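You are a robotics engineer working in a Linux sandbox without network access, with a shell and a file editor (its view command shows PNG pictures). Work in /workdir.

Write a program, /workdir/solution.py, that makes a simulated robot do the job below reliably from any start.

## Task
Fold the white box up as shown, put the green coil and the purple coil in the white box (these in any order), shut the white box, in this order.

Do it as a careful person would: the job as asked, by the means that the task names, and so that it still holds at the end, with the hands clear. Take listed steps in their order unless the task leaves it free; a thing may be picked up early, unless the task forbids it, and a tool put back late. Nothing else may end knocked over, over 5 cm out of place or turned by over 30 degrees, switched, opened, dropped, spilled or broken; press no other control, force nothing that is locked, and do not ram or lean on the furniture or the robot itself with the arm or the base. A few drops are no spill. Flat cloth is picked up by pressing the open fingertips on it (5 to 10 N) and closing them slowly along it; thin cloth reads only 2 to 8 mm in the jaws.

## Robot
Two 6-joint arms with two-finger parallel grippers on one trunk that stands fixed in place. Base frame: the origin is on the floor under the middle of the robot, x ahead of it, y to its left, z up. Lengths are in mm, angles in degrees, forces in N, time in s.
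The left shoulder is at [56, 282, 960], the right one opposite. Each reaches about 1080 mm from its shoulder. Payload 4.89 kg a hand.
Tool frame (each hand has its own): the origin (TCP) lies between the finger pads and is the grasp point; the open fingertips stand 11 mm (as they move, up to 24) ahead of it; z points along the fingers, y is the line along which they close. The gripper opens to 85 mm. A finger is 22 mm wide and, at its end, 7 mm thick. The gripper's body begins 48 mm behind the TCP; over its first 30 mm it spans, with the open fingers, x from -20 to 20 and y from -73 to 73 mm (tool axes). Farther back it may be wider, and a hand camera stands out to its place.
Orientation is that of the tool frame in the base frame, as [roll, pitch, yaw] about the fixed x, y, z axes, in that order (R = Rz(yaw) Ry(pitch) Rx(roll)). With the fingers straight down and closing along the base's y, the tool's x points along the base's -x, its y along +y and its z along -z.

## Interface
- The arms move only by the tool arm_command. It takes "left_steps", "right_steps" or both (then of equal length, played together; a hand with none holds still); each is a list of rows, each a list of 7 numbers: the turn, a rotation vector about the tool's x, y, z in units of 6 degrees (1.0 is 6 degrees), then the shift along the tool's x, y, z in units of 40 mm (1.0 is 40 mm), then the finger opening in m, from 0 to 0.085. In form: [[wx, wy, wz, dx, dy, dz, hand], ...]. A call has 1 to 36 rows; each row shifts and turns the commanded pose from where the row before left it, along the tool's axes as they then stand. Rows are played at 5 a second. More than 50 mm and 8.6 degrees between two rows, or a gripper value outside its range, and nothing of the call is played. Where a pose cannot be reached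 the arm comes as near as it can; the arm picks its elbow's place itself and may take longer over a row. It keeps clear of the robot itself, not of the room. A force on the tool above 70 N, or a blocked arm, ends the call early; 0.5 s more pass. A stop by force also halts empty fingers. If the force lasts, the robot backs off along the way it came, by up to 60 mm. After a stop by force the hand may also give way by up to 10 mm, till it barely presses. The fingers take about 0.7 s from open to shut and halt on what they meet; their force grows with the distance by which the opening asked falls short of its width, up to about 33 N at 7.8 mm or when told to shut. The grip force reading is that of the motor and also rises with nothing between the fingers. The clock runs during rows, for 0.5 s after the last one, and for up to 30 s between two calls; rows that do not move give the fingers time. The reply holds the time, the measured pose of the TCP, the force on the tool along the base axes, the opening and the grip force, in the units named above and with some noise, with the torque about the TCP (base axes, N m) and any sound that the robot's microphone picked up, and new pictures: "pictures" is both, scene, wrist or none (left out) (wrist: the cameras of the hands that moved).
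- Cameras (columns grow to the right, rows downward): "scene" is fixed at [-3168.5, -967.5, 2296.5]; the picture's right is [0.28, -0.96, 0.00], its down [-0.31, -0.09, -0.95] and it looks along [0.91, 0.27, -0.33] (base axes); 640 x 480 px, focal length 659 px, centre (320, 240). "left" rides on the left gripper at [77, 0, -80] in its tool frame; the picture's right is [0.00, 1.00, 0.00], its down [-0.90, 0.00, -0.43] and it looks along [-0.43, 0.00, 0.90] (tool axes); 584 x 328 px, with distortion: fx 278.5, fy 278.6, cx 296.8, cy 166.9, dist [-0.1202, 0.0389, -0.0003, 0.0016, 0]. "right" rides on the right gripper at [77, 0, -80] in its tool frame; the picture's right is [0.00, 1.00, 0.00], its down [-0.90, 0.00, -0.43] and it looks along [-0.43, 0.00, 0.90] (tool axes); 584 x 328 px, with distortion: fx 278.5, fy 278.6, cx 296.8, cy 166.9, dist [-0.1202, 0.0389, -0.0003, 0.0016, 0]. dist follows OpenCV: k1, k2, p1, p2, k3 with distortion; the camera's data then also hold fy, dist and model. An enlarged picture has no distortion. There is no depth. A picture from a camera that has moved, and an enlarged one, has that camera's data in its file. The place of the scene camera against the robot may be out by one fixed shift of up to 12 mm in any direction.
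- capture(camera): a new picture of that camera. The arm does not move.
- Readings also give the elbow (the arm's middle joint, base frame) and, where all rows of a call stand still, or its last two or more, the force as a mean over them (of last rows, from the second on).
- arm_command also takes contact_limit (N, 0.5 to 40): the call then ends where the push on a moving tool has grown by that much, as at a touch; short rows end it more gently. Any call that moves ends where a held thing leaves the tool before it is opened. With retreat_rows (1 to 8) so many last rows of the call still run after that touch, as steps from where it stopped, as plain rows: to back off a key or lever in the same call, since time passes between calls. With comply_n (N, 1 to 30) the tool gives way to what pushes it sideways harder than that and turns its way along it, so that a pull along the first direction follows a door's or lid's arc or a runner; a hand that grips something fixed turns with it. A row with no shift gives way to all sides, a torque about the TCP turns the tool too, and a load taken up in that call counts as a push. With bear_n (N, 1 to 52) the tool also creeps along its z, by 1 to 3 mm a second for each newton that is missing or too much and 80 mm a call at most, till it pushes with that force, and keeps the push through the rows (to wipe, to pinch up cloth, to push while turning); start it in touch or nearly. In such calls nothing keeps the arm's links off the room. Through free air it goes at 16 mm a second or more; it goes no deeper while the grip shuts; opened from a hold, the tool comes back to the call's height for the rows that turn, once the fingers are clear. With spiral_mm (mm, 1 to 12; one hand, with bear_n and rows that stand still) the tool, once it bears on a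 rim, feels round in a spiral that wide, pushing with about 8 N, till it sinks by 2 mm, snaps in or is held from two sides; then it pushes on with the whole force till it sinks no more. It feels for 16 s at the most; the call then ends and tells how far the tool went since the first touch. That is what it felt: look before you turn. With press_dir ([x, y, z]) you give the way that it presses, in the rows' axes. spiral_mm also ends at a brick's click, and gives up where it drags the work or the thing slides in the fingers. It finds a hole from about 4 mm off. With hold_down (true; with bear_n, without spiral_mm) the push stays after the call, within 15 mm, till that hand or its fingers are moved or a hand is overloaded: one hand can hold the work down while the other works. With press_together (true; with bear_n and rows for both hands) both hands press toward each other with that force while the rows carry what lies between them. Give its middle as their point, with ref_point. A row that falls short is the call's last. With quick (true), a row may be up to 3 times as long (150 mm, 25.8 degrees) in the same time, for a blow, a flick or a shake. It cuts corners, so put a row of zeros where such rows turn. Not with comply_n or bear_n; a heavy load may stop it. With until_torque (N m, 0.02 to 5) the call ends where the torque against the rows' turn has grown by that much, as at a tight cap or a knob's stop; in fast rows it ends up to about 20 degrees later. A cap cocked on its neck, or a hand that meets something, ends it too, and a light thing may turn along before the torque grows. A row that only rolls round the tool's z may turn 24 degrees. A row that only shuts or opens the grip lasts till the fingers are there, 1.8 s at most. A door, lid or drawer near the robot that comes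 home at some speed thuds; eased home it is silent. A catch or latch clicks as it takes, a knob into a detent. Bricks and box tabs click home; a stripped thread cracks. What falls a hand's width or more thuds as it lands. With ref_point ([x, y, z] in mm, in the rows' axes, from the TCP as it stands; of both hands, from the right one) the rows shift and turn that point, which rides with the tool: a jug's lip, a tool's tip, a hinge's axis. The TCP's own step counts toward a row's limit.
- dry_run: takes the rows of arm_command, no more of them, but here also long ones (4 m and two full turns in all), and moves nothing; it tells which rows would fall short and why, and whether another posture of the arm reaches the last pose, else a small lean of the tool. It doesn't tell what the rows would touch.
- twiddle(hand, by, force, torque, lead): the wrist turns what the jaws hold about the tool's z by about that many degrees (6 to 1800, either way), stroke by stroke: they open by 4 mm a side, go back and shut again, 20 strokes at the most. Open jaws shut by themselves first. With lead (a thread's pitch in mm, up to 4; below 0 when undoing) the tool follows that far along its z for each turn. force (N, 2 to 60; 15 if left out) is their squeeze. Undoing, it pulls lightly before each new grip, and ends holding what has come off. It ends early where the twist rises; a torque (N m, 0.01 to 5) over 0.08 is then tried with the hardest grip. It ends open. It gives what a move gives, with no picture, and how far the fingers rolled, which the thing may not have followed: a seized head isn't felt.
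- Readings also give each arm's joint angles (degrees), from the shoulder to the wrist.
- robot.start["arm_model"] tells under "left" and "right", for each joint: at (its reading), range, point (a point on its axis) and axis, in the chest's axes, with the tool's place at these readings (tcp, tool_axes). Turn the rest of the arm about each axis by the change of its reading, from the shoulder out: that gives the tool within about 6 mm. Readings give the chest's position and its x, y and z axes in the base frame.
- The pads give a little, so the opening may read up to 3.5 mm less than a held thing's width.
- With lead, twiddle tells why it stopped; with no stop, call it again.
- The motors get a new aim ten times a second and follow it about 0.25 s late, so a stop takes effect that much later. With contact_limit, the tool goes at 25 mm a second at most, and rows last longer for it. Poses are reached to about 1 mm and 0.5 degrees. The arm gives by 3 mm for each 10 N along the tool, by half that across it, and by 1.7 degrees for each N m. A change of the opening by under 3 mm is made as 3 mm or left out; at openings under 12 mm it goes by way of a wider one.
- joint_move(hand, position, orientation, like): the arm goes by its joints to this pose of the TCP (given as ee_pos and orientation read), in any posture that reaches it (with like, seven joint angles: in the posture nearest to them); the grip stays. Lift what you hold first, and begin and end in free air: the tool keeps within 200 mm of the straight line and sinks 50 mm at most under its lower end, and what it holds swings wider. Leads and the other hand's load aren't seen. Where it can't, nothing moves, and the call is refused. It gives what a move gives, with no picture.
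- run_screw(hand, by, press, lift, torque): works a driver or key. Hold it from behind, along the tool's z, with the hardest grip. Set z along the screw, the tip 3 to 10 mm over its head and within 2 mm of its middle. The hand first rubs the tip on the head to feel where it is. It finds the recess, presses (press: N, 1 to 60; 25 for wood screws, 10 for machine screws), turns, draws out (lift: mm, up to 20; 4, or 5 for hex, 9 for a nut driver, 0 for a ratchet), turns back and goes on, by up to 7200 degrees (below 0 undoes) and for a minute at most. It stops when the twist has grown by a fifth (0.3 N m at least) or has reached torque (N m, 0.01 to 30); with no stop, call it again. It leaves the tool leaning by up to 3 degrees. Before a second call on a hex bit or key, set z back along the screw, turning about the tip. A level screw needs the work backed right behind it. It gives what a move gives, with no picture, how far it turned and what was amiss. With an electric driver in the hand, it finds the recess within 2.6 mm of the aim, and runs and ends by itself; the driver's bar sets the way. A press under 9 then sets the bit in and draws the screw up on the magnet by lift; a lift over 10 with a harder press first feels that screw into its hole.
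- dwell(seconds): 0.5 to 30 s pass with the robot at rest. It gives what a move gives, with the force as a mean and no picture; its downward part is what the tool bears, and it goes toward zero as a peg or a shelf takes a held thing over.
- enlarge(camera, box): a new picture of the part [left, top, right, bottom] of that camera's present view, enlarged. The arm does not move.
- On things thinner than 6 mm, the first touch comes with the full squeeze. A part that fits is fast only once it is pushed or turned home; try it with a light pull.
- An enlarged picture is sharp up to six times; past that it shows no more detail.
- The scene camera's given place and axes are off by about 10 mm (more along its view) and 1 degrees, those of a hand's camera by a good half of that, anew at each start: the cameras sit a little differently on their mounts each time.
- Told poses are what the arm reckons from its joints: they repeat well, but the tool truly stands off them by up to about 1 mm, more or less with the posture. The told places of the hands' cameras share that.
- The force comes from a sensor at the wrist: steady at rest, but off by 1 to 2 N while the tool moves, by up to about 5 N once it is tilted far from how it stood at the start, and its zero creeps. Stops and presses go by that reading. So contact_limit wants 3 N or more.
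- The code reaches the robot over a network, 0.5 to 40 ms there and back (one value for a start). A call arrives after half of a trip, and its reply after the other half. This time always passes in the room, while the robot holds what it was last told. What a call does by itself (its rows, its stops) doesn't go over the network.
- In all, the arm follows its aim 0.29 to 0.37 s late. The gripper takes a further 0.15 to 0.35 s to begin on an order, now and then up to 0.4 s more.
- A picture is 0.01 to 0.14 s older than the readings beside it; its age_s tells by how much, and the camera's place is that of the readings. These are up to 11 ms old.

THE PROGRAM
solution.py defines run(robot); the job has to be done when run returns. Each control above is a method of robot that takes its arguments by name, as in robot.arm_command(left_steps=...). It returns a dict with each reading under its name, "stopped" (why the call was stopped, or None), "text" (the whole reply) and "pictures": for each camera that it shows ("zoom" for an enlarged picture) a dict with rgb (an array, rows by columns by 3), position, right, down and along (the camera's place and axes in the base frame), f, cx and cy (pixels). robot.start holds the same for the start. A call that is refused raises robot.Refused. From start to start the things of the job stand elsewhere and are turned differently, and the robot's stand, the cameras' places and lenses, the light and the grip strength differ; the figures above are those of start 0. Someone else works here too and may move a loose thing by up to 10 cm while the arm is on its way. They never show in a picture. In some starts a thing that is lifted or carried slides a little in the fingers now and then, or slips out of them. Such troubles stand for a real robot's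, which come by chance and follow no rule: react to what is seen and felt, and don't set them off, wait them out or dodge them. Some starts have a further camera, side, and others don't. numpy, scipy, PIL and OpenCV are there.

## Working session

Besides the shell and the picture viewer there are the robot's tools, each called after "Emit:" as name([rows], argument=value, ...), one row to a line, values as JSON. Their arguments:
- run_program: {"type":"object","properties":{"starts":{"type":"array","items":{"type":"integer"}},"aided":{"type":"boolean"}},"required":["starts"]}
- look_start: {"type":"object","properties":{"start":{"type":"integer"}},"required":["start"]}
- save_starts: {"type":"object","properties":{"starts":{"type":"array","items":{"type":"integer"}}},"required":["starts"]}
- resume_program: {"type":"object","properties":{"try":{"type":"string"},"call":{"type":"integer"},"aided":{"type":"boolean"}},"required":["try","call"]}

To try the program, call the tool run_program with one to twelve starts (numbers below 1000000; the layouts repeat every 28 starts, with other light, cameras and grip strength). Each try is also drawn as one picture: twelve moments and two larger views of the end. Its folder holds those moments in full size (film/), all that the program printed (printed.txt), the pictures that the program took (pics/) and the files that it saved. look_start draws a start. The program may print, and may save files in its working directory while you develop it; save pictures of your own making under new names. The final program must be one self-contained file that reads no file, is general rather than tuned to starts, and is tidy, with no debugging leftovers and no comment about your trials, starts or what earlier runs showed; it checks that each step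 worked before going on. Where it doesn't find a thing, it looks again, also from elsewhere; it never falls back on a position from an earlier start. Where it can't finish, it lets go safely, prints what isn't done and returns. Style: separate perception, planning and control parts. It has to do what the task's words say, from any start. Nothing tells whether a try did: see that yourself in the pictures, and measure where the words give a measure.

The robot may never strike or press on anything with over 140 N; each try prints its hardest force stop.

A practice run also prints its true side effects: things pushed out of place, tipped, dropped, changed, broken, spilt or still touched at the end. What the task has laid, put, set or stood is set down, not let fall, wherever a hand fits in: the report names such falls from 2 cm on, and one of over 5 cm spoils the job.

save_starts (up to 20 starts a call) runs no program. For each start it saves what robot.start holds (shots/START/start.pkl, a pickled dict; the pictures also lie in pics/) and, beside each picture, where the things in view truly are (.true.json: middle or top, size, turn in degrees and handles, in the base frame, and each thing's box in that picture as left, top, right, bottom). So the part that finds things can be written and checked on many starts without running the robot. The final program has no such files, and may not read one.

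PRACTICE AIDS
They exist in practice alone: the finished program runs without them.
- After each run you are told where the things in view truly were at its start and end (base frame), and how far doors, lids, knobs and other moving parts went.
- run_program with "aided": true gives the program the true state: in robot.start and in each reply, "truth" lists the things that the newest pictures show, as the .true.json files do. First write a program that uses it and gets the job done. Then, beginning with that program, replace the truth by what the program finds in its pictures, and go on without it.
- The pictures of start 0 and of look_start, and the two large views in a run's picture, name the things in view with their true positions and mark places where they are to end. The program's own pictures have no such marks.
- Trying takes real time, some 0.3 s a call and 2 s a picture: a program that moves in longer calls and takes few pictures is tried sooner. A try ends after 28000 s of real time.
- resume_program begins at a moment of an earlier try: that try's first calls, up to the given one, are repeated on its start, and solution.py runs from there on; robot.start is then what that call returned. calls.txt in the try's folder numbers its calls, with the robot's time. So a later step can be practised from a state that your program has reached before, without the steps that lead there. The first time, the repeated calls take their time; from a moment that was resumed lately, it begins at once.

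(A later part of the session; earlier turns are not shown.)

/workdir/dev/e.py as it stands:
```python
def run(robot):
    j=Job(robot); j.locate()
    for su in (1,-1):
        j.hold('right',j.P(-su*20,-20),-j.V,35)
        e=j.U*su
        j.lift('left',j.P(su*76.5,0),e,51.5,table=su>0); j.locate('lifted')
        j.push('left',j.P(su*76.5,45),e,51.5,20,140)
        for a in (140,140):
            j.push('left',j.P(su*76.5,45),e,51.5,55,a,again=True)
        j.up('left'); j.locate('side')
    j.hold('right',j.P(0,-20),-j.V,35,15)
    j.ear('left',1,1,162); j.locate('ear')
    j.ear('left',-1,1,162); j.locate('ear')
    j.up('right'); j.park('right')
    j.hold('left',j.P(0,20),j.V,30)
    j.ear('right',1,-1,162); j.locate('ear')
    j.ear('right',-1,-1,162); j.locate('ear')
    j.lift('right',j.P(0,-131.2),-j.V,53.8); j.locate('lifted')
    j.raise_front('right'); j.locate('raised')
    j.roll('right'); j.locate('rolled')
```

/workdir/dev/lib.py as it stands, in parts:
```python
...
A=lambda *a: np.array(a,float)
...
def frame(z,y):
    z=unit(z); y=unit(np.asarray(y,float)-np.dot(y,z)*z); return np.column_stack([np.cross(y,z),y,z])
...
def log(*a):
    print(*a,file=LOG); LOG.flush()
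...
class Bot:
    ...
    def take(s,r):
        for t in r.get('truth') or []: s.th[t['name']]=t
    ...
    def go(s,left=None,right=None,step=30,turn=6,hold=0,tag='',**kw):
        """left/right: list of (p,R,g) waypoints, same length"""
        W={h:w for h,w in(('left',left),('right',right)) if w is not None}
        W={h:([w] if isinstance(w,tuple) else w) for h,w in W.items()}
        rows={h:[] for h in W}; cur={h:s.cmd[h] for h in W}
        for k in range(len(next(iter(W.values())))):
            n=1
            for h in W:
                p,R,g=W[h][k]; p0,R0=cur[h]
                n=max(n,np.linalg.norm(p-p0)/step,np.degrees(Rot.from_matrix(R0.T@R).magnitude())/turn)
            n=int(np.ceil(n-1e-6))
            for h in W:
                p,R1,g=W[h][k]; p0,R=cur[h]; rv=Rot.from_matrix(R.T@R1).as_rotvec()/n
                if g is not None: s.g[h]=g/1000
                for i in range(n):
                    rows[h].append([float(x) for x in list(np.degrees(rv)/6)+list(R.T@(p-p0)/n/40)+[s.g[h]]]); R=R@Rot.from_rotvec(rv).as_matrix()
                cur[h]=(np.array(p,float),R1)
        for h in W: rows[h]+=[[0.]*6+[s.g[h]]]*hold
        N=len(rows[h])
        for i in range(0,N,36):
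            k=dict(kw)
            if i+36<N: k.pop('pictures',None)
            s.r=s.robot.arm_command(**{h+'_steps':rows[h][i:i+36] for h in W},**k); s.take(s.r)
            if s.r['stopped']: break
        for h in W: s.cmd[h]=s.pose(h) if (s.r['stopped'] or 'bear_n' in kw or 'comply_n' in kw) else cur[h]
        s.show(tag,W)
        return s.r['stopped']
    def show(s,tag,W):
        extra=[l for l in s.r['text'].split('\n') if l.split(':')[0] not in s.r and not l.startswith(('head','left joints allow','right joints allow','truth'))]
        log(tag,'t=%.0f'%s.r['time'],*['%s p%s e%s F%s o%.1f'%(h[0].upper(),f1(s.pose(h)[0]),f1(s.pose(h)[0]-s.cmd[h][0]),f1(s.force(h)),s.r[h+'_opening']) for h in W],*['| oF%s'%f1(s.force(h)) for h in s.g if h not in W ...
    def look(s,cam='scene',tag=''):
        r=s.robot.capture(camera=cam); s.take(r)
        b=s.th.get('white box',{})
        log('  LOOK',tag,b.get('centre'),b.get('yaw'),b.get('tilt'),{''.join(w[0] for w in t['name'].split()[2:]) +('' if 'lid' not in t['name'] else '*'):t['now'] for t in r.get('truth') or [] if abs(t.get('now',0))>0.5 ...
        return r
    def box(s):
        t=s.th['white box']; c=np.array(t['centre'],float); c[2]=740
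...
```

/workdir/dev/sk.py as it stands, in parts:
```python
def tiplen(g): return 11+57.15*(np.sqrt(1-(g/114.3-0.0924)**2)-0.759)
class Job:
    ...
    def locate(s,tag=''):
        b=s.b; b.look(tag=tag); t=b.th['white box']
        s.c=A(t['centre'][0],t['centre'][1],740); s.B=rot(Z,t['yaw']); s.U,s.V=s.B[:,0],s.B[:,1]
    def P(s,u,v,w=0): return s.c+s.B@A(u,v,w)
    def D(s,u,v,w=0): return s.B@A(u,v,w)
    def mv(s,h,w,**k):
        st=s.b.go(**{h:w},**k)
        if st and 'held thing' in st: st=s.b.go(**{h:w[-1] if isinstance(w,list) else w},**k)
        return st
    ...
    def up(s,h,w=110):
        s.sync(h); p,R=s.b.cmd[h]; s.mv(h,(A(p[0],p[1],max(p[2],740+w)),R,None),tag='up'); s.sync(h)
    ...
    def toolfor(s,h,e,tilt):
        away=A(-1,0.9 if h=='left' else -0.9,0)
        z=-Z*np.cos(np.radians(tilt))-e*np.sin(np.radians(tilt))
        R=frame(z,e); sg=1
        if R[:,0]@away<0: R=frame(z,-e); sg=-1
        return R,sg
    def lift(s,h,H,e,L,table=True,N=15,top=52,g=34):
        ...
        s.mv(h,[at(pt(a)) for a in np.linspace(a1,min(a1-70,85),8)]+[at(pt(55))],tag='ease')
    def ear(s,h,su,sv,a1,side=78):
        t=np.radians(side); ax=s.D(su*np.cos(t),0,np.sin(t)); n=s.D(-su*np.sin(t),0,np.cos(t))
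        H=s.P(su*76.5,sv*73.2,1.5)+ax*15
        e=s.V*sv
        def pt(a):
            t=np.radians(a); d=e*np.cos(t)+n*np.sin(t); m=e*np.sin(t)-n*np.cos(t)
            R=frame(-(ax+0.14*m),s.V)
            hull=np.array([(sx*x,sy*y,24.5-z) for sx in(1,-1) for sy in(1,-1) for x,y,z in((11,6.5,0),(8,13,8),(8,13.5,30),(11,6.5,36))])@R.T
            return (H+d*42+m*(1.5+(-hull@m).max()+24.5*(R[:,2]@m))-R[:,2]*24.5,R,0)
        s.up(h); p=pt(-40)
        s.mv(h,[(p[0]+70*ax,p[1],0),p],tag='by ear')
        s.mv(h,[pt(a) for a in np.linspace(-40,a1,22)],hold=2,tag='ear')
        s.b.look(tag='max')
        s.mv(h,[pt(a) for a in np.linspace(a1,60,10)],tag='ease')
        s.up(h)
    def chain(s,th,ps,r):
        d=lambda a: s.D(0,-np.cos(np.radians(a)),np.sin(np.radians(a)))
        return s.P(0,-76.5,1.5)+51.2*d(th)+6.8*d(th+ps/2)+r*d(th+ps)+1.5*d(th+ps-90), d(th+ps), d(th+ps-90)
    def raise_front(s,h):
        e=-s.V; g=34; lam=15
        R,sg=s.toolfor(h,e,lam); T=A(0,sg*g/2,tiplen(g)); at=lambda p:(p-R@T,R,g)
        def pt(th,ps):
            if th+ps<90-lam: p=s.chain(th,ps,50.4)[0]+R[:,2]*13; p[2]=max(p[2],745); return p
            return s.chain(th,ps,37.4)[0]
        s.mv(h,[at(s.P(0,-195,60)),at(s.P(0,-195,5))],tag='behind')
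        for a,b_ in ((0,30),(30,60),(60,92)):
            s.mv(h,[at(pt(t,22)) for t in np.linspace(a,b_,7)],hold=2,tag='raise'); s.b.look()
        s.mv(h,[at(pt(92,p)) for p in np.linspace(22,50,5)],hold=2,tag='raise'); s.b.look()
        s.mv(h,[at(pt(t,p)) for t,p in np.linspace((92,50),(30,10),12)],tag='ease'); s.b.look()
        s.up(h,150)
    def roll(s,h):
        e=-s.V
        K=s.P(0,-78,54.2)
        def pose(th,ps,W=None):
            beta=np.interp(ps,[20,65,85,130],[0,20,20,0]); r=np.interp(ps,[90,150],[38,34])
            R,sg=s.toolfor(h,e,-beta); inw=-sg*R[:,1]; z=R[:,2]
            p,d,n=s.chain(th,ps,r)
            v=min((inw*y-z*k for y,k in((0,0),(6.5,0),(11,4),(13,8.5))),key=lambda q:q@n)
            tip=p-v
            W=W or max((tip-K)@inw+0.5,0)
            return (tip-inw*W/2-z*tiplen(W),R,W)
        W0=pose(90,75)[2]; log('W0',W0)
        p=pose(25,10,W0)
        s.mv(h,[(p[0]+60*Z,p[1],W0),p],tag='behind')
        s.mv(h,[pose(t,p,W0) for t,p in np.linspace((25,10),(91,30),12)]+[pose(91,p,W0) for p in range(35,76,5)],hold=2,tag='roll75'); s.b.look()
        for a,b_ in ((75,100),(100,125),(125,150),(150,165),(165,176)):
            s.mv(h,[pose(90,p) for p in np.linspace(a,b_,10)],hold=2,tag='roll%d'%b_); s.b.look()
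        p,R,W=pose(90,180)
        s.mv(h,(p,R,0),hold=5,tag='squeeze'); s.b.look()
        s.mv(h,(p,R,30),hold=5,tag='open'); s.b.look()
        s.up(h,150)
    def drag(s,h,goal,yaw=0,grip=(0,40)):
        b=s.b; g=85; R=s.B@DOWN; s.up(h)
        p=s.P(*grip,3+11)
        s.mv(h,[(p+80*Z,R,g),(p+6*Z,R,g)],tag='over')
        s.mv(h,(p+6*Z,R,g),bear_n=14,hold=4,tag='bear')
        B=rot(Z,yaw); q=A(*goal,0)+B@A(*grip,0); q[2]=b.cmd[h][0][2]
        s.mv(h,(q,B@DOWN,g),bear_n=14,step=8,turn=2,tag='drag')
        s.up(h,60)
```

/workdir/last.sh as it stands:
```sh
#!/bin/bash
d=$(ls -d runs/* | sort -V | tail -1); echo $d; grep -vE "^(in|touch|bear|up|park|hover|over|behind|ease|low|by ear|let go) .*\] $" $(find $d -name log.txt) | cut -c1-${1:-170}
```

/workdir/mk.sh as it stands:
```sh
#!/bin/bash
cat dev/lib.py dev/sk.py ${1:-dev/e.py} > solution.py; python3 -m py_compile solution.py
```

View /workdir/start0/pics/000_scene.png

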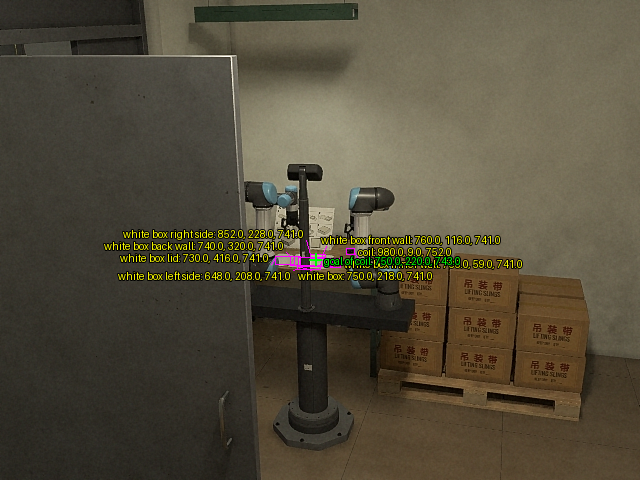

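```bash
cd /workdir; ls runs/015_start2 runs/015_start2/film; ls *.png dev; ls shots/2/pics; python3 - <<'E'
import json
d=json.load(open('shots/2/pics/'+[f for f in __import__('os').listdir('shots/2/pics') if 'scene' in f and 'true' in f][0]))
for t in (d if isinstance(d,list) else d.get('things',d)): print(str(t)[:300])
E
```

```text
runs/015_start2:
calls.txt
film
film.png
log.txt
pics
printed.txt
solution.py

runs/015_start2/film:
00_0s.png
01_23s.png
02_54s.png
03_75s.png
04_110s.png
05_143s.png
06_173s.png
07_205s.png
08_224s.png
09_234s.png
10_242s.png
11_246s.png
dev:
e.py
lib.py
sk.py
top.py
000_left.json
000_left.png
000_left.true.json
000_right.json
000_right.png
000_right.true.json
000_scene.json
000_scene.png
000_scene.true.json
{'name': 'white box', 'centre': [804.0, 107.0, 741.0], 'size': [153.0, 153.0, 3.0], 'yaw': -2.0, 'tilt': 0, 'foot_top_z': [740.0, 743.0], 'box': [221, 264, 269, 300]}
{'name': 'coil', 'centre': [717.0, -217.0, 752.0], 'size': [55.0, 55.0, 25.0], 'yaw': 16.0, 'tilt': 0, 'foot_top_z': [740.0, 765.0], 'box': [336, 278, 353, 295]}
{'name': 'white box inside', 'top': [804.0, 109.0, 743.0], 'size': [126.0, 116.0], 'yaw': -2.0}
{'name': 'coil', 'centre': [910.0, -164.0, 752.0], 'size': [55.0, 55.0, 25.0], 'yaw': 82.0, 'tilt': 0, 'foot_top_z': [740.0, 765.0], 'box': [312, 244, 327, 258]}
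{'name': 'white box left lid wing', 'centre': [720.0, 312.0, 741.0], 'handles': [[705.0, 325.0, 741.0]], 'moves': 'turns', 'axis': [0.04, 1.0, 0.0], 'pivot': [740.0, 309.0, 741.0], 'now': 0.0, 'shut_open': [90.0, 0.0], 'box': [160, 300, 203, 315]}
{'name': 'white box left back ear', 'centre': [706.0, 212.0, 741.0], 'handles': [[717.0, 234.0, 741.0]], 'moves': 'turns', 'axis': [1.0, -0.04, 0.0], 'pivot': [704.0, 184.0, 741.0], 'now': 0.0, 'shut_open': [90.0, 0.0], 'box': [201, 300, 222, 313]}
{'name': 'white box left side', 'centre': [702.0, 111.0, 741.0], 'moves': 'turns', 'axis': [0.04, 1.0, 0.0], 'pivot': [728.0, 110.0, 741.0], 'now': -0.0, 'shut_open': [90.0, 0.0], 'box': [220, 296, 268, 312]}
{'name': 'white box lid', 'centre': [812.0, 306.0, 741.0], 'moves': 'turns', 'axis': [1.0, -0.04, 0.0], 'pivot': [809.0, 234.0, 741.0], 'now': 0.0, 'shut_open': [90.0, 0.0], 'box': [158, 269, 212, 305]}
{'name': 'white box back wall', 'centre': [808.0, 209.0, 741.0], 'moves': 'turns', 'axis': [1.0, -0.04, 0.0], 'pivot': [807.0, 183.0, 741.0], 'now': -0.0, 'shut_open': [90.0, 0.0], 'box': [204, 267, 226, 302]}
{'name': 'white box lid flap', 'centre': [815.0, 398.0, 741.0], 'handles': [[816.0, 412.0, 741.0]], 'moves': 'turns', 'axis': [1.0, -0.04, 0.0], 'pivot': [814.0, 377.0, 741.0], 'now': 0.0, 'shut_open': [90.0, 0.0], 'box': [146, 274, 169, 303]}
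{'name': 'white box left front ear', 'centre': [699.0, 8.0, 741.0], 'handles': [[708.0, -15.0, 741.0]], 'moves': 'turns', 'axis': [-1.0, 0.04, 0.0], 'pivot': [699.0, 37.0, 741.0], 'now': -0.0, 'shut_open': [90.0, 0.0], 'box': [268, 295, 287, 308]}
{'name': 'white box right lid wing', 'centre': [903.0, 306.0, 741.0], 'handles': [[919.0, 317.0, 741.0]], 'moves': 'turns', 'axis': [-0.04, -1.0, 0.0], 'pivot': [884.0, 303.0, 741.0], 'now': 0.0, 'shut_open': [90.0, 0.0], 'box': [173, 263, 210, 272]}
{'name': 'white box right back ear', 'centre': [910.0, 205.0, 741.0], 'handles': [[907.0, 227.0, 741.0]], 'moves': 'turns', 'axis': [1.0, -0.04, 0.0], 'pivot': [910.0, 176.0, 741.0], 'now': 0.0, 'shut_open': [90.0, 0.0], 'box': [211, 258, 229, 268]}
{'name': 'white box inner wall', 'centre': [798.0, -53.0, 741.0], 'handles': [[798.0, -70.0, 741.0]], 'moves': 'turns', 'axis': [-1.0, 0.04, 0.0], 'pivot': [799.0, -28.0, 741.0], 'now': 0.0, 'shut_open': [90.0, 0.0], 'box': [285, 263, 302, 294]}
{'name': 'white box wall top', 'centre': [799.0, -24.0, 741.0], 'moves': 'turns', 'axis': [-1.0, 0.04, 0.0], 'pivot': [800.0, -21.0, 741.0], 'now': -0.0, 'shut_open': [90.0, 0.0], 'box': [283, 263, 287, 294]}ls: cannot access '*.png': No such file or directory
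```

View /workdir/runs/015_start2/film.png

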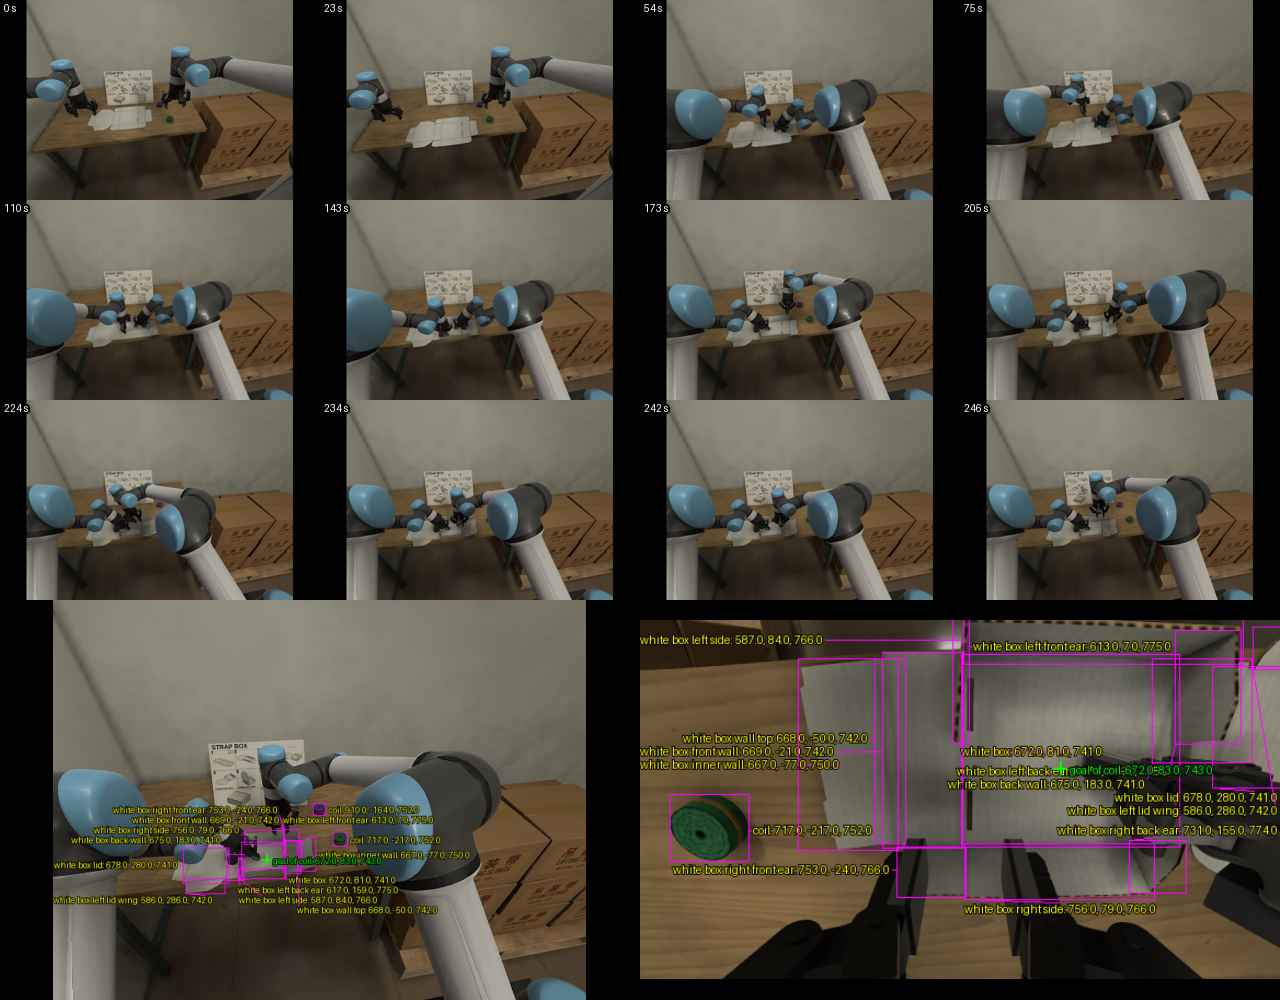

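```bash
cd /workdir; python3 - <<'E'
import re
s=open('dev/lib.py').read()
s=s.replace("""        N=len(rows[h])
""","""        N=len(rows[h])
        if kw.pop('dry',False):
            r=s.robot.dry_run(**{h+'_steps':rows[h][:36] for h in W}); log('DRY',tag,r['text'][:500].replace('\\n',' / ')); return r
""")
s=s.replace("""        s.show(tag,W)
        return""","""        s.show(tag,W)
        if any(np.linalg.norm(s.pose(h)[0]-s.cmd[h][0])>20 for h in W): log('SHORT',[l for l in s.r['text'].split('\\n') if 'joint' not in l and not l.startswith(('chest','truth','left_','right_'))][:6])
        return""")
s=s.replace("def look(s,cam='scene',tag=''):\n        r=s.robot.capture(camera=cam); s.take(r)\n        b=s.th.get('white box',{})\n","def look(s,cam='scene',tag='',only=None):\n        r=s.robot.capture(camera=cam); s.take(r)\n        b=s.th.get('white box',{})\n")
old=s[s.index("        log('  LOOK'"):s.index("        return r\n    def box")]
new="""        ab=lambda n:''.join(w[0] for w in n.split()[2:]).replace('l','L',1) if n.endswith(' lid') else ''.join(w[0] for w in n.split()[2:])
        an={ab(t['name']):t['now'] for t in r.get('truth') or [] if 'now' in t}
        order='ls rs lfe rfe lbe rbe fw wt iw bw L llw rlw lf'.split()
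        log('  LOOK',tag,'%d,%d,%d y%d t%d'%(*b.get('centre'),b.get('yaw'),b.get('tilt')),' '.join('%s%.0f'%(k,an[k]) for k in order if abs(an.get(k,0))>2))
"""
s=s.replace(old,new)
s=s.replace("""*[e[:200] for e in extra])""","""*[e[:200] for e in extra],*[str(s.r[k]) for k in s.r if 'sound' in k or 'heard' in k])""")
open('dev/lib.py','w').write(s)
s=open('dev/sk.py').read()
i=s.index("    def ear("); k=s.index("    def chain(")
s=s[:i]+'''    def ear(s,h,su,sv,a1,side=76):
        t=np.radians(side); ax=s.D(su*np.cos(t),0,np.sin(t)); n=s.D(-su*np.sin(t),0,np.cos(t))
        H=s.P(su*76.5,sv*73.2,1.5)
        e=s.V*sv; R=frame(-Z,s.V); hull=HULL@R.T
        def pt(a):
            t=np.radians(a); d=e*np.cos(t)+n*np.sin(t); m=e*np.sin(t)-n*np.cos(t)
            part=hull[hull@ax<24]
            return (H+ax*24+d*40+m*(1.5+(-part@m).max())-R[:,2]*24.5,R,0)
        s.up(h); p=pt(-40)
        s.mv(h,[(p[0]+70*Z,p[1],0),p],tag='by ear')
        s.mv(h,[pt(a) for a in np.linspace(-40,a1,22)],hold=2,tag='ear')
        s.b.look(tag='max')
        s.mv(h,[pt(a) for a in np.linspace(a1,60,10)],tag='ease')
        s.up(h)
'''+s[k:]
s="HULL=np.array([(sx*x,sy*y,-z) for sx in(1,-1) for sy in(1,-1) for z in range(0,37,2) for x,y in((11,6.5),(8,np.interp(z,[0,4,8.5,30],[6.5,11,13,13.5])))])\n"+s
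i=s.index("        s.mv(h,[at(s.P(0,-195,60))"); k=s.index("    def roll(")
s=s[:i]+'''        s.mv(h,[at(s.P(0,-195,60)),at(s.P(0,-195,4))],tag='behind')
        s.mv(h,[at(pt(0,p)) for p in np.linspace(10,42,5)],hold=2,tag='raise'); s.b.look()
        for a,b_ in ((0,30),(30,60),(60,92)):
            s.mv(h,[at(pt(t,42)) for t in np.linspace(a,b_,7)],hold=2,tag='raise'); s.b.look()
        s.mv(h,[at(pt(92,p)) for p in np.linspace(42,60,5)],hold=2,tag='raise'); s.b.look()
        s.mv(h,[at(pt(t,p)) for t,p in np.linspace((92,60),(30,10),12)],tag='ease'); s.b.look()
        s.up(h,150)
'''+s[k:]
s=s.replace("p[2]=max(p[2],745)","p[2]=max(p[2],744)")
open('dev/sk.py','w').write(s)
open('dev/e.py','w').write('''def run(robot):
    j=Job(robot); j.locate()
    t=np.radians(78); ax=j.D(np.cos(t),0,np.sin(t)); n=j.D(-np.sin(t),0,np.cos(t)); t=np.radians(-40); m=-j.V*np.sin(t)-n*np.cos(t)
    R=frame(-(ax+.14*m),j.V); j.b.go(right=[(A(806,-15,840),R,0),(A(792,-15,771),R,0)],dry=True)
    j.ear('right',1,-1,162); j.locate('ear')
    j.ear('right',-1,-1,162); j.locate('ear')
    j.lift('right',j.P(0,-131.2),-j.V,53.8); j.locate('lifted')
    j.raise_front('right'); j.locate('raised')
    j.roll('right'); j.locate('rolled')
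''')
E
./mk.sh
```

```text
(no output)
```

Emit:
resume_program(try="015_start2", call=82, aided=true)

```text
start 2: the program ran to its end; ended at 342 s after 60 calls; force stops 0; side effects: strap box is still touched; picture: runs/016_start2/film.png
truly, at the start (base frame, mm): white box middle [804.0, 107.0, 741.0], turned -2.0 degrees; coil middle [717.0, -217.0, 752.0], turned 16.0 degrees; white box inside top [804.0, 109.0, 743.0], turned -2.0 degrees; coil middle [910.0, -164.0, 752.0], turned 82.0 degrees; white box left lid wing middle [720.0, 312.0, 741.0], turned to 0.0 degrees (shut 90.0, open 0.0); white box left back ear middle [706.0, 212.0, 741.0], turned to 0.0 degrees (shut 90.0, open 0.0); white box left side middle [702.0, 111.0, 741.0], turned to -0.0 degrees (shut 90.0, open 0.0); white box lid middle [812.0, 306.0, 741.0], turned to 0.0 degrees (shut 90.0, open 0.0); white box back wall middle [808.0, 209.0, 741.0], turned to -0.0 degrees (shut 90.0, open 0.0); white box lid flap middle [815.0, 398.0, 741.0], turned to 0.0 degrees (shut 90.0, open 0.0); white box left front ear middle [699.0, 8.0, 741.0], turned to -0.0 degrees (shut 90.0, open 0.0); white box right lid wing middle [903.0, 306.0, 741.0], turned to 0.0 degrees (shut 90.0, open 0.0); white box right back ear middle [910.0, 205.0, 741.0], turned to 0.0 degrees (shut 90.0, open 0.0); white box inner wall middle [798.0, -53.0, 741.0], turned to 0.0 degrees (shut 90.0, open 0.0); white box wall top middle [799.0, -24.0, 741.0], turned to -0.0 degrees (shut 90.0, open 0.0)
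truly, at the end (base frame, mm): white box middle [672.0, 81.0, 741.0], turned -2.0 degrees; coil middle [717.0, -217.0, 752.0], turned 16.0 degrees; white box inside top [672.0, 83.0, 743.0], turned -2.0 degrees; coil middle [910.0, -164.0, 752.0], turned 82.0 degrees; white box left back ear middle [619.0, 159.0, 773.0], turned to 84.3 degrees (shut 90.0, open 0.0); white box right back ear middle [729.0, 156.0, 773.0], turned to 84.3 degrees (shut 90.0, open 0.0); white box back wall middle [675.0, 183.0, 742.0], turned to 0.0 degrees (shut 90.0, open 0.0); white box inner wall middle [669.0, -20.0, 813.0], turned to 50.2 degrees (shut 90.0, open 0.0); white box left side middle [589.0, 84.0, 766.0], turned to 76.3 degrees (shut 90.0, open 0.0); white box right side middle [754.0, 79.0, 766.0], turned to 76.3 degrees (shut 90.0, open 0.0); white box left front ear middle [615.0, 6.0, 773.0], turned to 83.1 degrees (shut 90.0, open 0.0); white box right front ear middle [724.0, 3.0, 773.0], turned to 83.0 degrees (shut 90.0, open 0.0); white box front wall middle [669.0, -10.0, 763.0], turned to 55.2 degrees (shut 90.0, open 0.0); white box lid middle [678.0, 280.0, 742.0], turned to -0.1 degrees (shut 90.0, open 0.0); white box left lid wing middle [586.0, 286.0, 742.0], turned to 0.0 degrees (shut 90.0, open 0.0); white box right lid wing middle [769.0, 281.0, 742.0], turned to 0.0 degrees (shut 90.0, open 0.0)
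truly, parts that move: white box left lid wing turns from 90 (shut) to 0 (open) degrees: 0 at the start, 0 to 0 on the way, 0 at the end; white box left back ear turns from 90 (shut) to 0 (open) degrees: 0 at the start, -2.4 to 160.2 on the way, 84.3 at the end; white box left side turns from 90 (shut) to 0 (open) degrees: -0 at the start, -1.8 to 135.8 on the way, 76.3 at the end; white box lid turns from 90 (shut) to 0 (open) degrees: 0 at the start, -0.1 to 0 on the way, -0.1 at the end; white box back wall turns from 90 (shut) to 0 (open) degrees: -0 at the start, -0 to -0 on the way, 0 at the end; white box lid flap turns from 90 (shut) to 0 (open) degrees: 0 at the start, 0 to 0 on the way, 0 at the end; white box left front ear turns from 90 (shut) to 0 (open) degrees: -0 at the start, -2.4 to 157.9 on the way, 83.1 at the end; white box right lid wing turns from 90 (shut) to 0 (open) degrees: 0 at the start, 0 to 0 on the way, 0 at the end
```

```bash
cd /workdir; ./last.sh 420
```

```text
runs/016_start2
  LOOK  670,81,741 y-1 t0 ls72 rs72 lbe84 rbe84
DRY  right hand would fall short: row 11 (row 11: joint 3 at its end (1 is at the shoulder); short by 14.0 mm and 1.0 degrees; another posture of the arm reaches the last pose)
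ear t=170 R p[725.5, 40.7, 794.3] e[-1.5, 0.1, -1.1] F[-0.8, -0.5, 0.2] o0.0 | oF[-5.6, 1.0, 33.6] 
  LOOK max 670,81,741 y-1 t0 ls72 rs71 rfe157 lbe84 rbe84
  LOOK ear 670,81,741 y-1 t0 ls72 rs70 rfe83 lbe84 rbe84
ear t=183 R p[612.0, 42.8, 795.1] e[0.4, 0.2, -0.3] F[0.7, -0.6, 0.3] o0.0 | oF[-4.5, 0.9, 33.4] 
  LOOK max 671,81,741 y-1 t0 ls70 rs70 lfe158 rfe83 lbe84 rbe84
  LOOK ear 671,81,741 y-1 t0 ls70 rs70 lfe83 rfe83 lbe84 rbe84
touch t=192 R p[668.6, -96.3, 765.0] e[0.0, 0.0, 0.0] F[-0.8, -0.5, 2.0] o34.0 | oF[-3.6, 0.7, 33.2] stopped in row 7 (right hand): the force on the tool changed by as muc
lift t=200 R p[669.1, -64.5, 806.0] e[-0.1, -3.0, 3.0] F[-0.3, -9.4, 7.2] o35.6 | oF[-2.4, 2.8, 33.0] 
  LOOK lifted 671,81,741 y-2 t0 ls70 rs70 lfe83 rfe83 lbe84 rbe84 iw17
raise t=206 R p[664.7, -78.7, 791.9] e[-0.8, -1.0, 0.8] F[-0.1, -4.2, 0.8] o34.5 | oF[-2.4, 2.8, 35.6] 
  LOOK  671,81,741 y-2 t0 ls70 rs70 lfe83 rfe83 lbe84 rbe84 wt7 iw31
raise t=208 R p[666.2, -48.1, 834.8] e[-0.3, -0.7, 0.3] F[-1.2, -2.2, -1.2] o34.0 | oF[-2.3, 2.9, 35.4] 
  LOOK  671,81,741 y-2 t0 ls70 rs70 lfe83 rfe83 lbe84 rbe84 fw28 wt10 iw35
raise t=211 R p[667.3, -6.6, 857.5] e[-0.7, -1.1, 0.9] F[-0.7, -2.5, 0.3] o34.0 | oF[-2.3, 2.9, 35.4] 
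  LOOK  671,81,741 y-2 t0 ls70 rs70 lfe83 rfe83 lbe84 rbe84 fw58 wt10 iw34
raise t=214 R p[669.4, 43.7, 855.1] e[-0.3, -0.5, 1.1] F[0.3, -2.2, 0.7] o34.0 | oF[-2.1, 2.4, 35.4] 
  LOOK  671,81,741 y-2 t0 ls70 rs70 lfe96 rfe96 lbe84 rbe84 fw91 wt9 iw32
raise t=216 R p[669.9, 52.2, 846.7] e[-0.1, -0.3, 2.2] F[-0.7, -1.4, 3.5] o34.0 | oF[-1.9, 2.3, 35.2] 
  LOOK  671,81,741 y-2 t0 ls71 rs71 lfe104 rfe104 lbe84 rbe84 fw95 wt12 iw39
  LOOK  671,81,741 y-2 t0 ls71 rs71 lfe83 rfe83 lbe84 rbe84 fw41 iw18
  LOOK raised 671,81,741 y-2 t0 ls71 rs71 lfe83 rfe83 lbe84 rbe84 fw41 iw18
W0 28.234781611251517
roll75 t=227 R p[669.3, 35.1, 839.3] e[-0.1, 0.1, 1.0] F[0.8, -1.1, 3.6] o28.1 | oF[-1.6, 2.4, 35.3] 
  LOOK  671,81,741 y-2 t0 ls70 rs70 lfe115 rfe115 lbe84 rbe84 fw98 wt16 iw45
roll100 t=230 R p[669.0, 28.8, 823.7] e[-0.1, 1.0, 3.3] F[0.9, 2.3, 6.5] o39.6 | oF[-1.3, 1.9, 35.1] 
  LOOK  672,81,741 y-2 t0 ls70 rs70 lfe117 rfe117 lbe84 rbe84 fw97 wt14 iw55
roll125 t=234 R p[669.1, 22.7, 802.8] e[0.2, 0.5, 2.4] F[-0.7, 0.4, 5.8] o43.9 | oF[-1.1, 1.8, 34.9] 
  LOOK  672,81,741 y-2 t0 ls71 rs71 lfe111 rfe110 lbe84 rbe84 fw96 wt12 iw54
roll150 t=237 R p[668.8, 18.4, 798.7] e[0.1, 2.4, 8.7] F[-4.1, 0.4, 19.0] o43.7 | oF[-0.2, 1.9, 34.1] 
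  LOOK  672,81,741 y-2 t0 ls71 rs71 lfe103 rfe103 lbe84 rbe84 fw90 wt9 iw65
roll165 t=284 R p[668.9, 12.7, 791.5] e[0.3, 0.7, 5.7] F[0.0, -0.8, 13.2] o44.9 | oF[0.1, 1.0, 34.3] 
  LOOK  672,81,741 y-2 t0 ls74 rs74 lfe98 rfe98 lbe84 rbe84 fw84 wt7 iw80
roll176 t=330 R p[669.0, 9.3, 789.1] e[0.5, 0.4, 5.2] F[-0.5, -0.9, 11.6] o45.3 | oF[0.5, 1.0, 34.1] 
  LOOK  672,81,741 y-2 t0 ls76 rs76 lfe94 rfe94 lbe84 rbe84 fw80 wt8 iw86
squeeze t=332 R p[668.9, 8.6, 789.2] e[0.5, 0.9, 5.7] F[-0.3, -0.3, 11.7] o45.3 | oF[0.5, 1.1, 34.4] 
  LOOK  672,81,741 y-2 t0 ls76 rs76 lfe93 rfe93 lbe84 rbe84 fw80 wt8 iw86
open t=340 R p[669.0, 8.5, 789.2] e[0.6, 0.8, 5.7] F[-1.6, 0.5, 1.8] o45.3 | oF[0.5, 1.1, 34.7] 
  LOOK  672,81,741 y-2 t0 ls76 rs76 lfe93 rfe93 lbe84 rbe84 fw80 wt8 iw86
up t=341 R p[667.7, 7.5, 848.6] e[0.0, 0.0, 0.0] F[-0.3, -0.5, 0.8] o32.4 | oF[-0.2, 2.0, 35.3] stopped in row 3 (right hand): the held thing left the tool; the comma
  LOOK rolled 672,81,741 y-2 t0 ls76 rs76 lfe83 rfe83 lbe84 rbe84 fw55 wt4 iw50
```

```bash
cd /workdir; ls runs/016_start2/film runs/016_start2/pics | head -50; cat runs/016_start2/calls.txt | tail -32; cat sheet.py; python3 - <<'E'
from PIL import Image
import glob
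fs=sorted(glob.glob('runs/016_start2/pics/*scene.png'))[-9:]
W=Image.new('RGB',(1260,1080))
for i,f in enumerate(fs):
    W.paste(Image.open(f).crop((230,260,370,380)).resize((420,360),Image.LANCZOS),(i%3*420,i//3*360))
W.save('/tmp/a.png')
E
```

```text
runs/016_start2/film:
00_23s.png
01_48s.png
02_73s.png
03_104s.png
04_133s.png
05_170s.png
06_187s.png
07_208s.png
08_219s.png
09_237s.png
10_330s.png
11_342s.png

runs/016_start2/pics:
109_scene.json
109_scene.png
115_scene.json
115_scene.png
118_scene.json
118_scene.png
122_scene.json
122_scene.png
125_scene.json
125_scene.png
135_scene.json
135_scene.png
138_scene.json
138_scene.png
140_scene.json
140_scene.png
142_scene.json
142_scene.png
144_scene.json
144_scene.png
146_scene.json
146_scene.png
148_scene.json
148_scene.png
150_scene.json
150_scene.png
153_scene.json
153_scene.png
155_scene.json
155_scene.png
157_scene.json
157_scene.png
159_scene.json
159_scene.png
162_scene.json
111 208.4 s arm_command
112 208.5 s capture
113 211.0 s arm_command
114 211.0 s capture
115 213.5 s arm_command
116 213.6 s capture
117 215.7 s arm_command
118 215.7 s capture
119 218.8 s arm_command
120 218.8 s capture
121 220.1 s arm_command
122 220.2 s capture
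123 221.9 s arm_command
124 227.2 s arm_command
125 227.2 s capture
126 230.3 s arm_command
127 230.4 s capture
128 234.2 s arm_command
129 234.2 s capture
130 237.3 s arm_command
131 237.3 s capture
132 283.7 s arm_command
133 283.7 s capture
134 330.0 s arm_command
135 330.0 s capture
136 331.9 s arm_command
137 332.0 s capture
138 339.5 s arm_command
139 339.6 s capture
140 340.7 s arm_command
141 341.8 s arm_command
142 341.8 s capture
import sys, cv2, numpy as np
def sheet(files, out, cols=3, scale=1.0, labels=None):
    ims=[cv2.imread(f) for f in files]
    h=max(i.shape[0] for i in ims); w=max(i.shape[1] for i in ims)
    rows=(len(ims)+cols-1)//cols
    S=np.zeros((rows*h,cols*w,3),np.uint8)
    for k,i in enumerate(ims):
        r,c=divmod(k,cols)
        S[r*h:r*h+i.shape[0],c*w:c*w+i.shape[1]]=i
        cv2.putText(S,labels[k] if labels else files[k][-40:],(c*w+3,r*h+14),0,0.5,(0,255,255),1)
    if scale!=1: S=cv2.resize(S,None,fx=scale,fy=scale,interpolation=cv2.INTER_AREA if scale<1 else cv2.INTER_CUBIC)
    cv2.imwrite(out,S)
if __name__=='__main__':
    sheet(sys.argv[4:],sys.argv[1],int(sys.argv[2]),float(sys.argv[3]))
```

View /tmp/a.png

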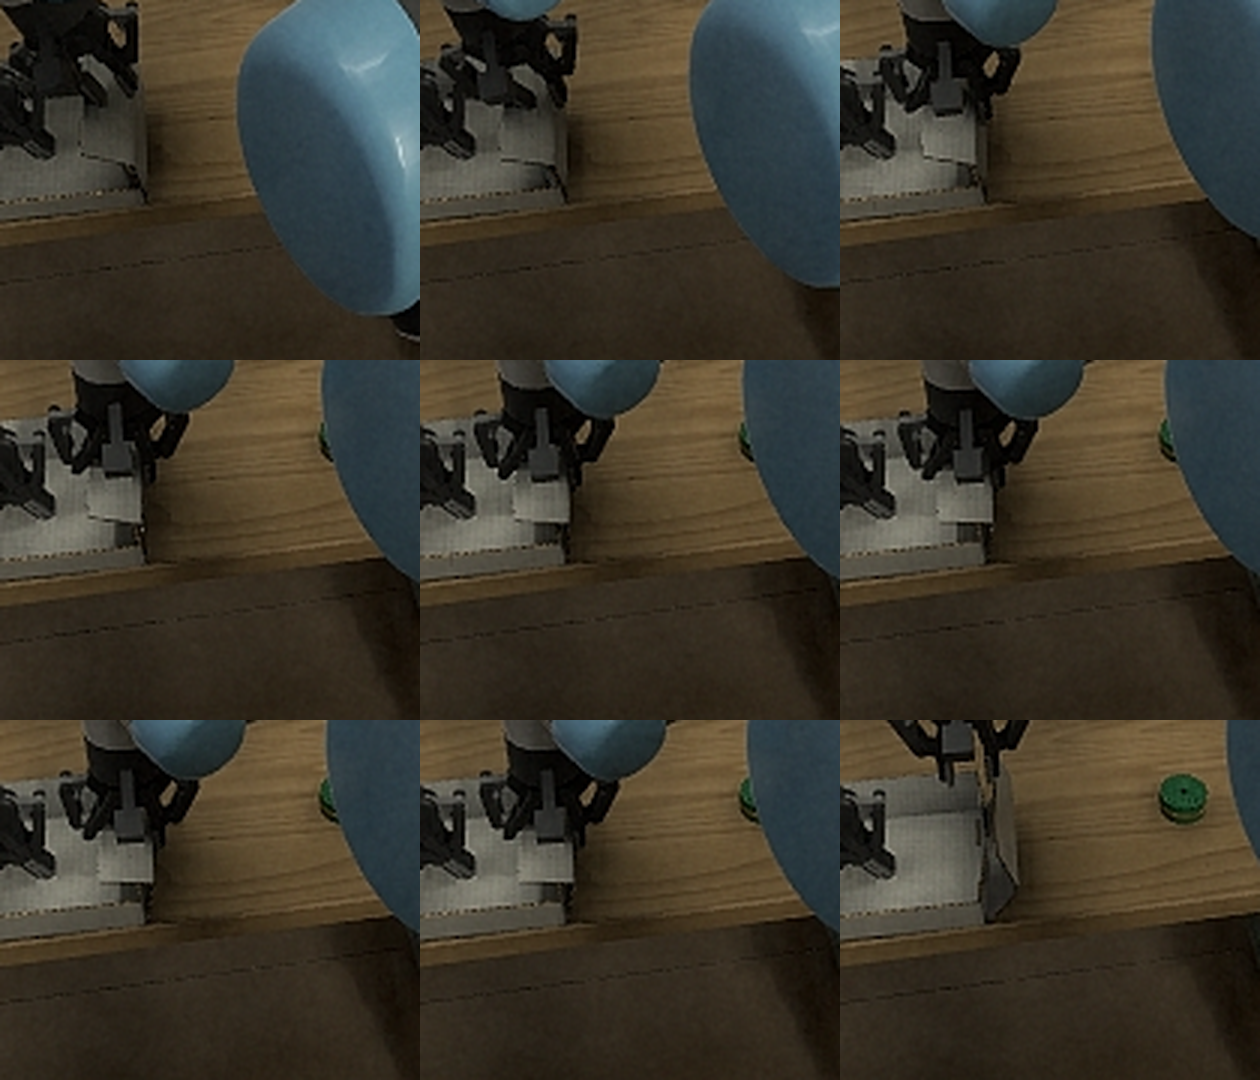

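```bash
cd /workdir
python3 - <<'E'
s=open('dev/sk.py').read()
i=s.index("    def roll("); k=s.index("    def drag(")
s=s[:i]+'''    def roll(s,h):
        e=-s.V
        K=s.P(0,-78,30)
        def pose(th,ps,W=None):
            lam=min(35,(180-ps)/2); r=np.interp(ps,[90,150],[35,32])
            R,sg=s.toolfor(h,e,lam); inw=-sg*R[:,1]; z=R[:,2]
            p,d,n=s.chain(th,ps,r)
            v=min((inw*y-z*k for y,k in((0,0),(6.5,0),(11,4),(13,8.5))),key=lambda q:q@n)
            tip=p-v
            W=W or max((tip-K)@s.V/(inw@s.V),0)
            return (tip-inw*W/2-z*tiplen(W),R,W)
        W0=pose(90,90)[2]; log('W0',W0)
        p=pose(22,5,W0)
        s.mv(h,[(p[0]+60*Z+30*e,p[1],W0),p],tag='behind')
        s.mv(h,[pose(t,p,W0) for t,p in np.linspace((22,5),(90,30),12)]+[pose(90,p,W0) for p in range(35,91,5)],hold=2,tag='roll90'); s.b.look()
        for a,b_ in ((90,110),(110,130),(130,150),(150,165),(165,176)):
            s.mv(h,[pose(90,p) for p in np.linspace(a,b_,6)[1:]],hold=2,tag='roll%d'%b_); s.b.look()
        p,R,W=pose(90,180)
        s.mv(h,(p,R,0),hold=5,tag='squeeze'); s.b.look()
        s.mv(h,(p,R,30),hold=5,tag='open'); s.b.look()
        s.up(h,150)
'''+s[k:]
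open('dev/sk.py','w').write(s)
open('dev/e.py','w').write('''def run(robot):
    j=Job(robot); j.locate()
    j.roll('right'); j.locate('rolled')
''')
E
./mk.sh
```

```text
(no output)
```

Emit:
resume_program(try="016_start2", call=122, aided=true)

```text
start 2: the program ran to its end; ended at 247 s after 20 calls; force stops 0; side effects: strap box is still touched; strap box inner is still touched; picture: runs/017_start2/film.png
truly, at the start (base frame, mm): white box middle [804.0, 107.0, 741.0], turned -2.0 degrees; coil middle [717.0, -217.0, 752.0], turned 16.0 degrees; white box inside top [804.0, 109.0, 743.0], turned -2.0 degrees; coil middle [910.0, -164.0, 752.0], turned 82.0 degrees; white box left lid wing middle [720.0, 312.0, 741.0], turned to 0.0 degrees (shut 90.0, open 0.0); white box left back ear middle [706.0, 212.0, 741.0], turned to 0.0 degrees (shut 90.0, open 0.0); white box left side middle [702.0, 111.0, 741.0], turned to -0.0 degrees (shut 90.0, open 0.0); white box lid middle [812.0, 306.0, 741.0], turned to 0.0 degrees (shut 90.0, open 0.0); white box back wall middle [808.0, 209.0, 741.0], turned to -0.0 degrees (shut 90.0, open 0.0); white box lid flap middle [815.0, 398.0, 741.0], turned to 0.0 degrees (shut 90.0, open 0.0); white box left front ear middle [699.0, 8.0, 741.0], turned to -0.0 degrees (shut 90.0, open 0.0); white box right lid wing middle [903.0, 306.0, 741.0], turned to 0.0 degrees (shut 90.0, open 0.0); white box right back ear middle [910.0, 205.0, 741.0], turned to 0.0 degrees (shut 90.0, open 0.0); white box inner wall middle [798.0, -53.0, 741.0], turned to 0.0 degrees (shut 90.0, open 0.0); white box wall top middle [799.0, -24.0, 741.0], turned to -0.0 degrees (shut 90.0, open 0.0)
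truly, at the end (base frame, mm): white box middle [672.0, 80.0, 741.0], turned -2.0 degrees; coil middle [717.0, -217.0, 752.0], turned 16.0 degrees; white box inside top [672.0, 82.0, 743.0], turned -2.0 degrees; coil middle [910.0, -164.0, 752.0], turned 82.0 degrees; white box inner wall middle [669.0, -10.0, 816.0], turned to 43.8 degrees (shut 90.0, open 0.0); white box left back ear middle [620.0, 158.0, 773.0], turned to 84.3 degrees (shut 90.0, open 0.0); white box right back ear middle [728.0, 155.0, 772.0], turned to 84.3 degrees (shut 90.0, open 0.0); white box back wall middle [675.0, 183.0, 741.0], turned to 0.0 degrees (shut 90.0, open 0.0); white box wall top middle [669.0, -20.0, 791.0], turned to 8.9 degrees (shut 90.0, open 0.0); white box left side middle [590.0, 83.0, 767.0], turned to 77.2 degrees (shut 90.0, open 0.0); white box right side middle [754.0, 78.0, 767.0], turned to 77.7 degrees (shut 90.0, open 0.0); white box front wall middle [669.0, -8.0, 765.0], turned to 63.7 degrees (shut 90.0, open 0.0); white box left front ear middle [616.0, 5.0, 773.0], turned to 83.3 degrees (shut 90.0, open 0.0); white box right front ear middle [723.0, 2.0, 773.0], turned to 83.2 degrees (shut 90.0, open 0.0); white box lid middle [678.0, 280.0, 742.0], turned to -0.0 degrees (shut 90.0, open 0.0); white box left lid wing middle [586.0, 285.0, 742.0], turned to 0.0 degrees (shut 90.0, open 0.0)
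truly, parts that move: white box left lid wing turns from 90 (shut) to 0 (open) degrees: 0 at the start, 0 to 0 on the way, 0 at the end; white box left back ear turns from 90 (shut) to 0 (open) degrees: 0 at the start, 0 to 84.3 on the way, 84.3 at the end; white box left side turns from 90 (shut) to 0 (open) degrees: -0 at the start, -0 to 81.2 on the way, 77.2 at the end; white box lid turns from 90 (shut) to 0 (open) degrees: 0 at the start, 0 to 0 on the way, -0 at the end; white box back wall turns from 90 (shut) to 0 (open) degrees: -0 at the start, -0 to -0 on the way, 0 at the end; white box lid flap turns from 90 (shut) to 0 (open) degrees: 0 at the start, 0 to 0 on the way, 0 at the end; white box left front ear turns from 90 (shut) to 0 (open) degrees: -0 at the start, -1.2 to 157.9 on the way, 83.3 at the end; white box right lid wing turns from 90 (shut) to 0 (open) degrees: 0 at the start, 0 to 0 on the way, 0 at the end
```

```bash
cd /workdir; ./last.sh 260
```

```text
runs/017_start2
  LOOK  671,81,741 y-2 t0 ls71 rs71 lfe83 rfe83 lbe84 fw41 iw18
W0 50.428154821884554
roll90 t=228 R p[668.5, 11.0, 807.3] e[-0.1, -0.5, 5.4] F[-2.6, -4.7, 11.5] o52.4 | oF[-1.1, 2.4, 34.6] 
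  LOOK  672,81,741 y-2 t0 ls70 rs70 lfe121 rfe121 lbe84 fw99 wt20 iw46
roll110 t=231 R p[668.6, 11.8, 803.4] e[0.1, 1.4, 13.2] F[-4.7, -1.3, 26.2] o52.4 | oF[-0.4, 2.0, 33.8] 
  LOOK  672,81,741 y-2 t0 ls72 rs72 lfe124 rfe124 lbe84 fw99 wt21 iw51
roll130 t=234 R p[669.0, 15.3, 809.6] e[0.5, 5.1, 21.0] F[-6.7, 8.4, 39.0] o42.8 | oF[-0.9, 1.9, 35.6] 
SHORT ['time: 233.9', 'head pan, tilt: [-8.4, 37.0]']
  LOOK  672,81,741 y-2 t0 ls74 rs74 lfe127 rfe127 lbe84 fw98 wt21 iw56
roll150 t=237 R p[668.9, 18.6, 815.2] e[0.4, 9.1, 27.7] F[-7.8, 16.3, 52.4] o34.5 | oF[-0.2, 1.3, 34.8] 
SHORT ['time: 236.7', 'head pan, tilt: [-8.4, 37.0]']
  LOOK  672,81,741 y-2 t0 ls75 rs75 lfe127 rfe127 lbe84 fw97 wt15 iw68
roll165 t=240 R p[669.1, 20.4, 817.4] e[0.6, 11.6, 31.1] F[-6.8, 21.7, 57.6] o32.4 | oF[0.6, 0.4, 34.7] 
SHORT ['time: 239.5', 'head pan, tilt: [-8.4, 37.0]']
  LOOK  672,81,741 y-2 t0 ls77 rs77 lfe128 rfe128 lbe84 fw96 wt14 iw72
roll176 t=242 R p[669.2, 22.0, 818.4] e[0.7, 13.8, 32.7] F[-9.0, 25.6, 59.3] o31.3 | oF[0.7, -0.5, 34.3] 
SHORT ['time: 241.7', 'head pan, tilt: [-8.4, 37.0]']
  LOOK  672,81,741 y-2 t0 ls79 rs79 lfe129 rfe129 lbe84 fw96 wt14 iw74
squeeze t=244 R p[669.3, 22.2, 818.5] e[0.9, 14.3, 33.0] F[-10.3, 25.3, 60.9] o30.8 | oF[1.1, -0.6, 34.0] 
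SHORT ['time: 243.6', 'head pan, tilt: [-8.4, 37.0]']
  LOOK  672,81,741 y-2 t0 ls80 rs80 lfe130 rfe130 lbe84 fw95 wt15 iw76
open t=246 R p[669.2, 19.7, 816.9] e[0.8, 11.8, 31.4] F[-7.9, 19.6, 57.4] o35.6 | oF[1.0, -0.8, 34.3] 
SHORT ['time: 245.6', 'head pan, tilt: [-8.4, 37.0]']
  LOOK  672,80,741 y-2 t0 ls81 rs81 lfe131 rfe131 lbe84 fw95 wt18 iw74
SHORT ['time: 246.9', 'head pan, tilt: [-8.4, 37.0]']
  LOOK rolled 672,80,741 y-2 t0 ls77 rs78 lfe83 rfe83 lbe84 fw64 wt9 iw44
```

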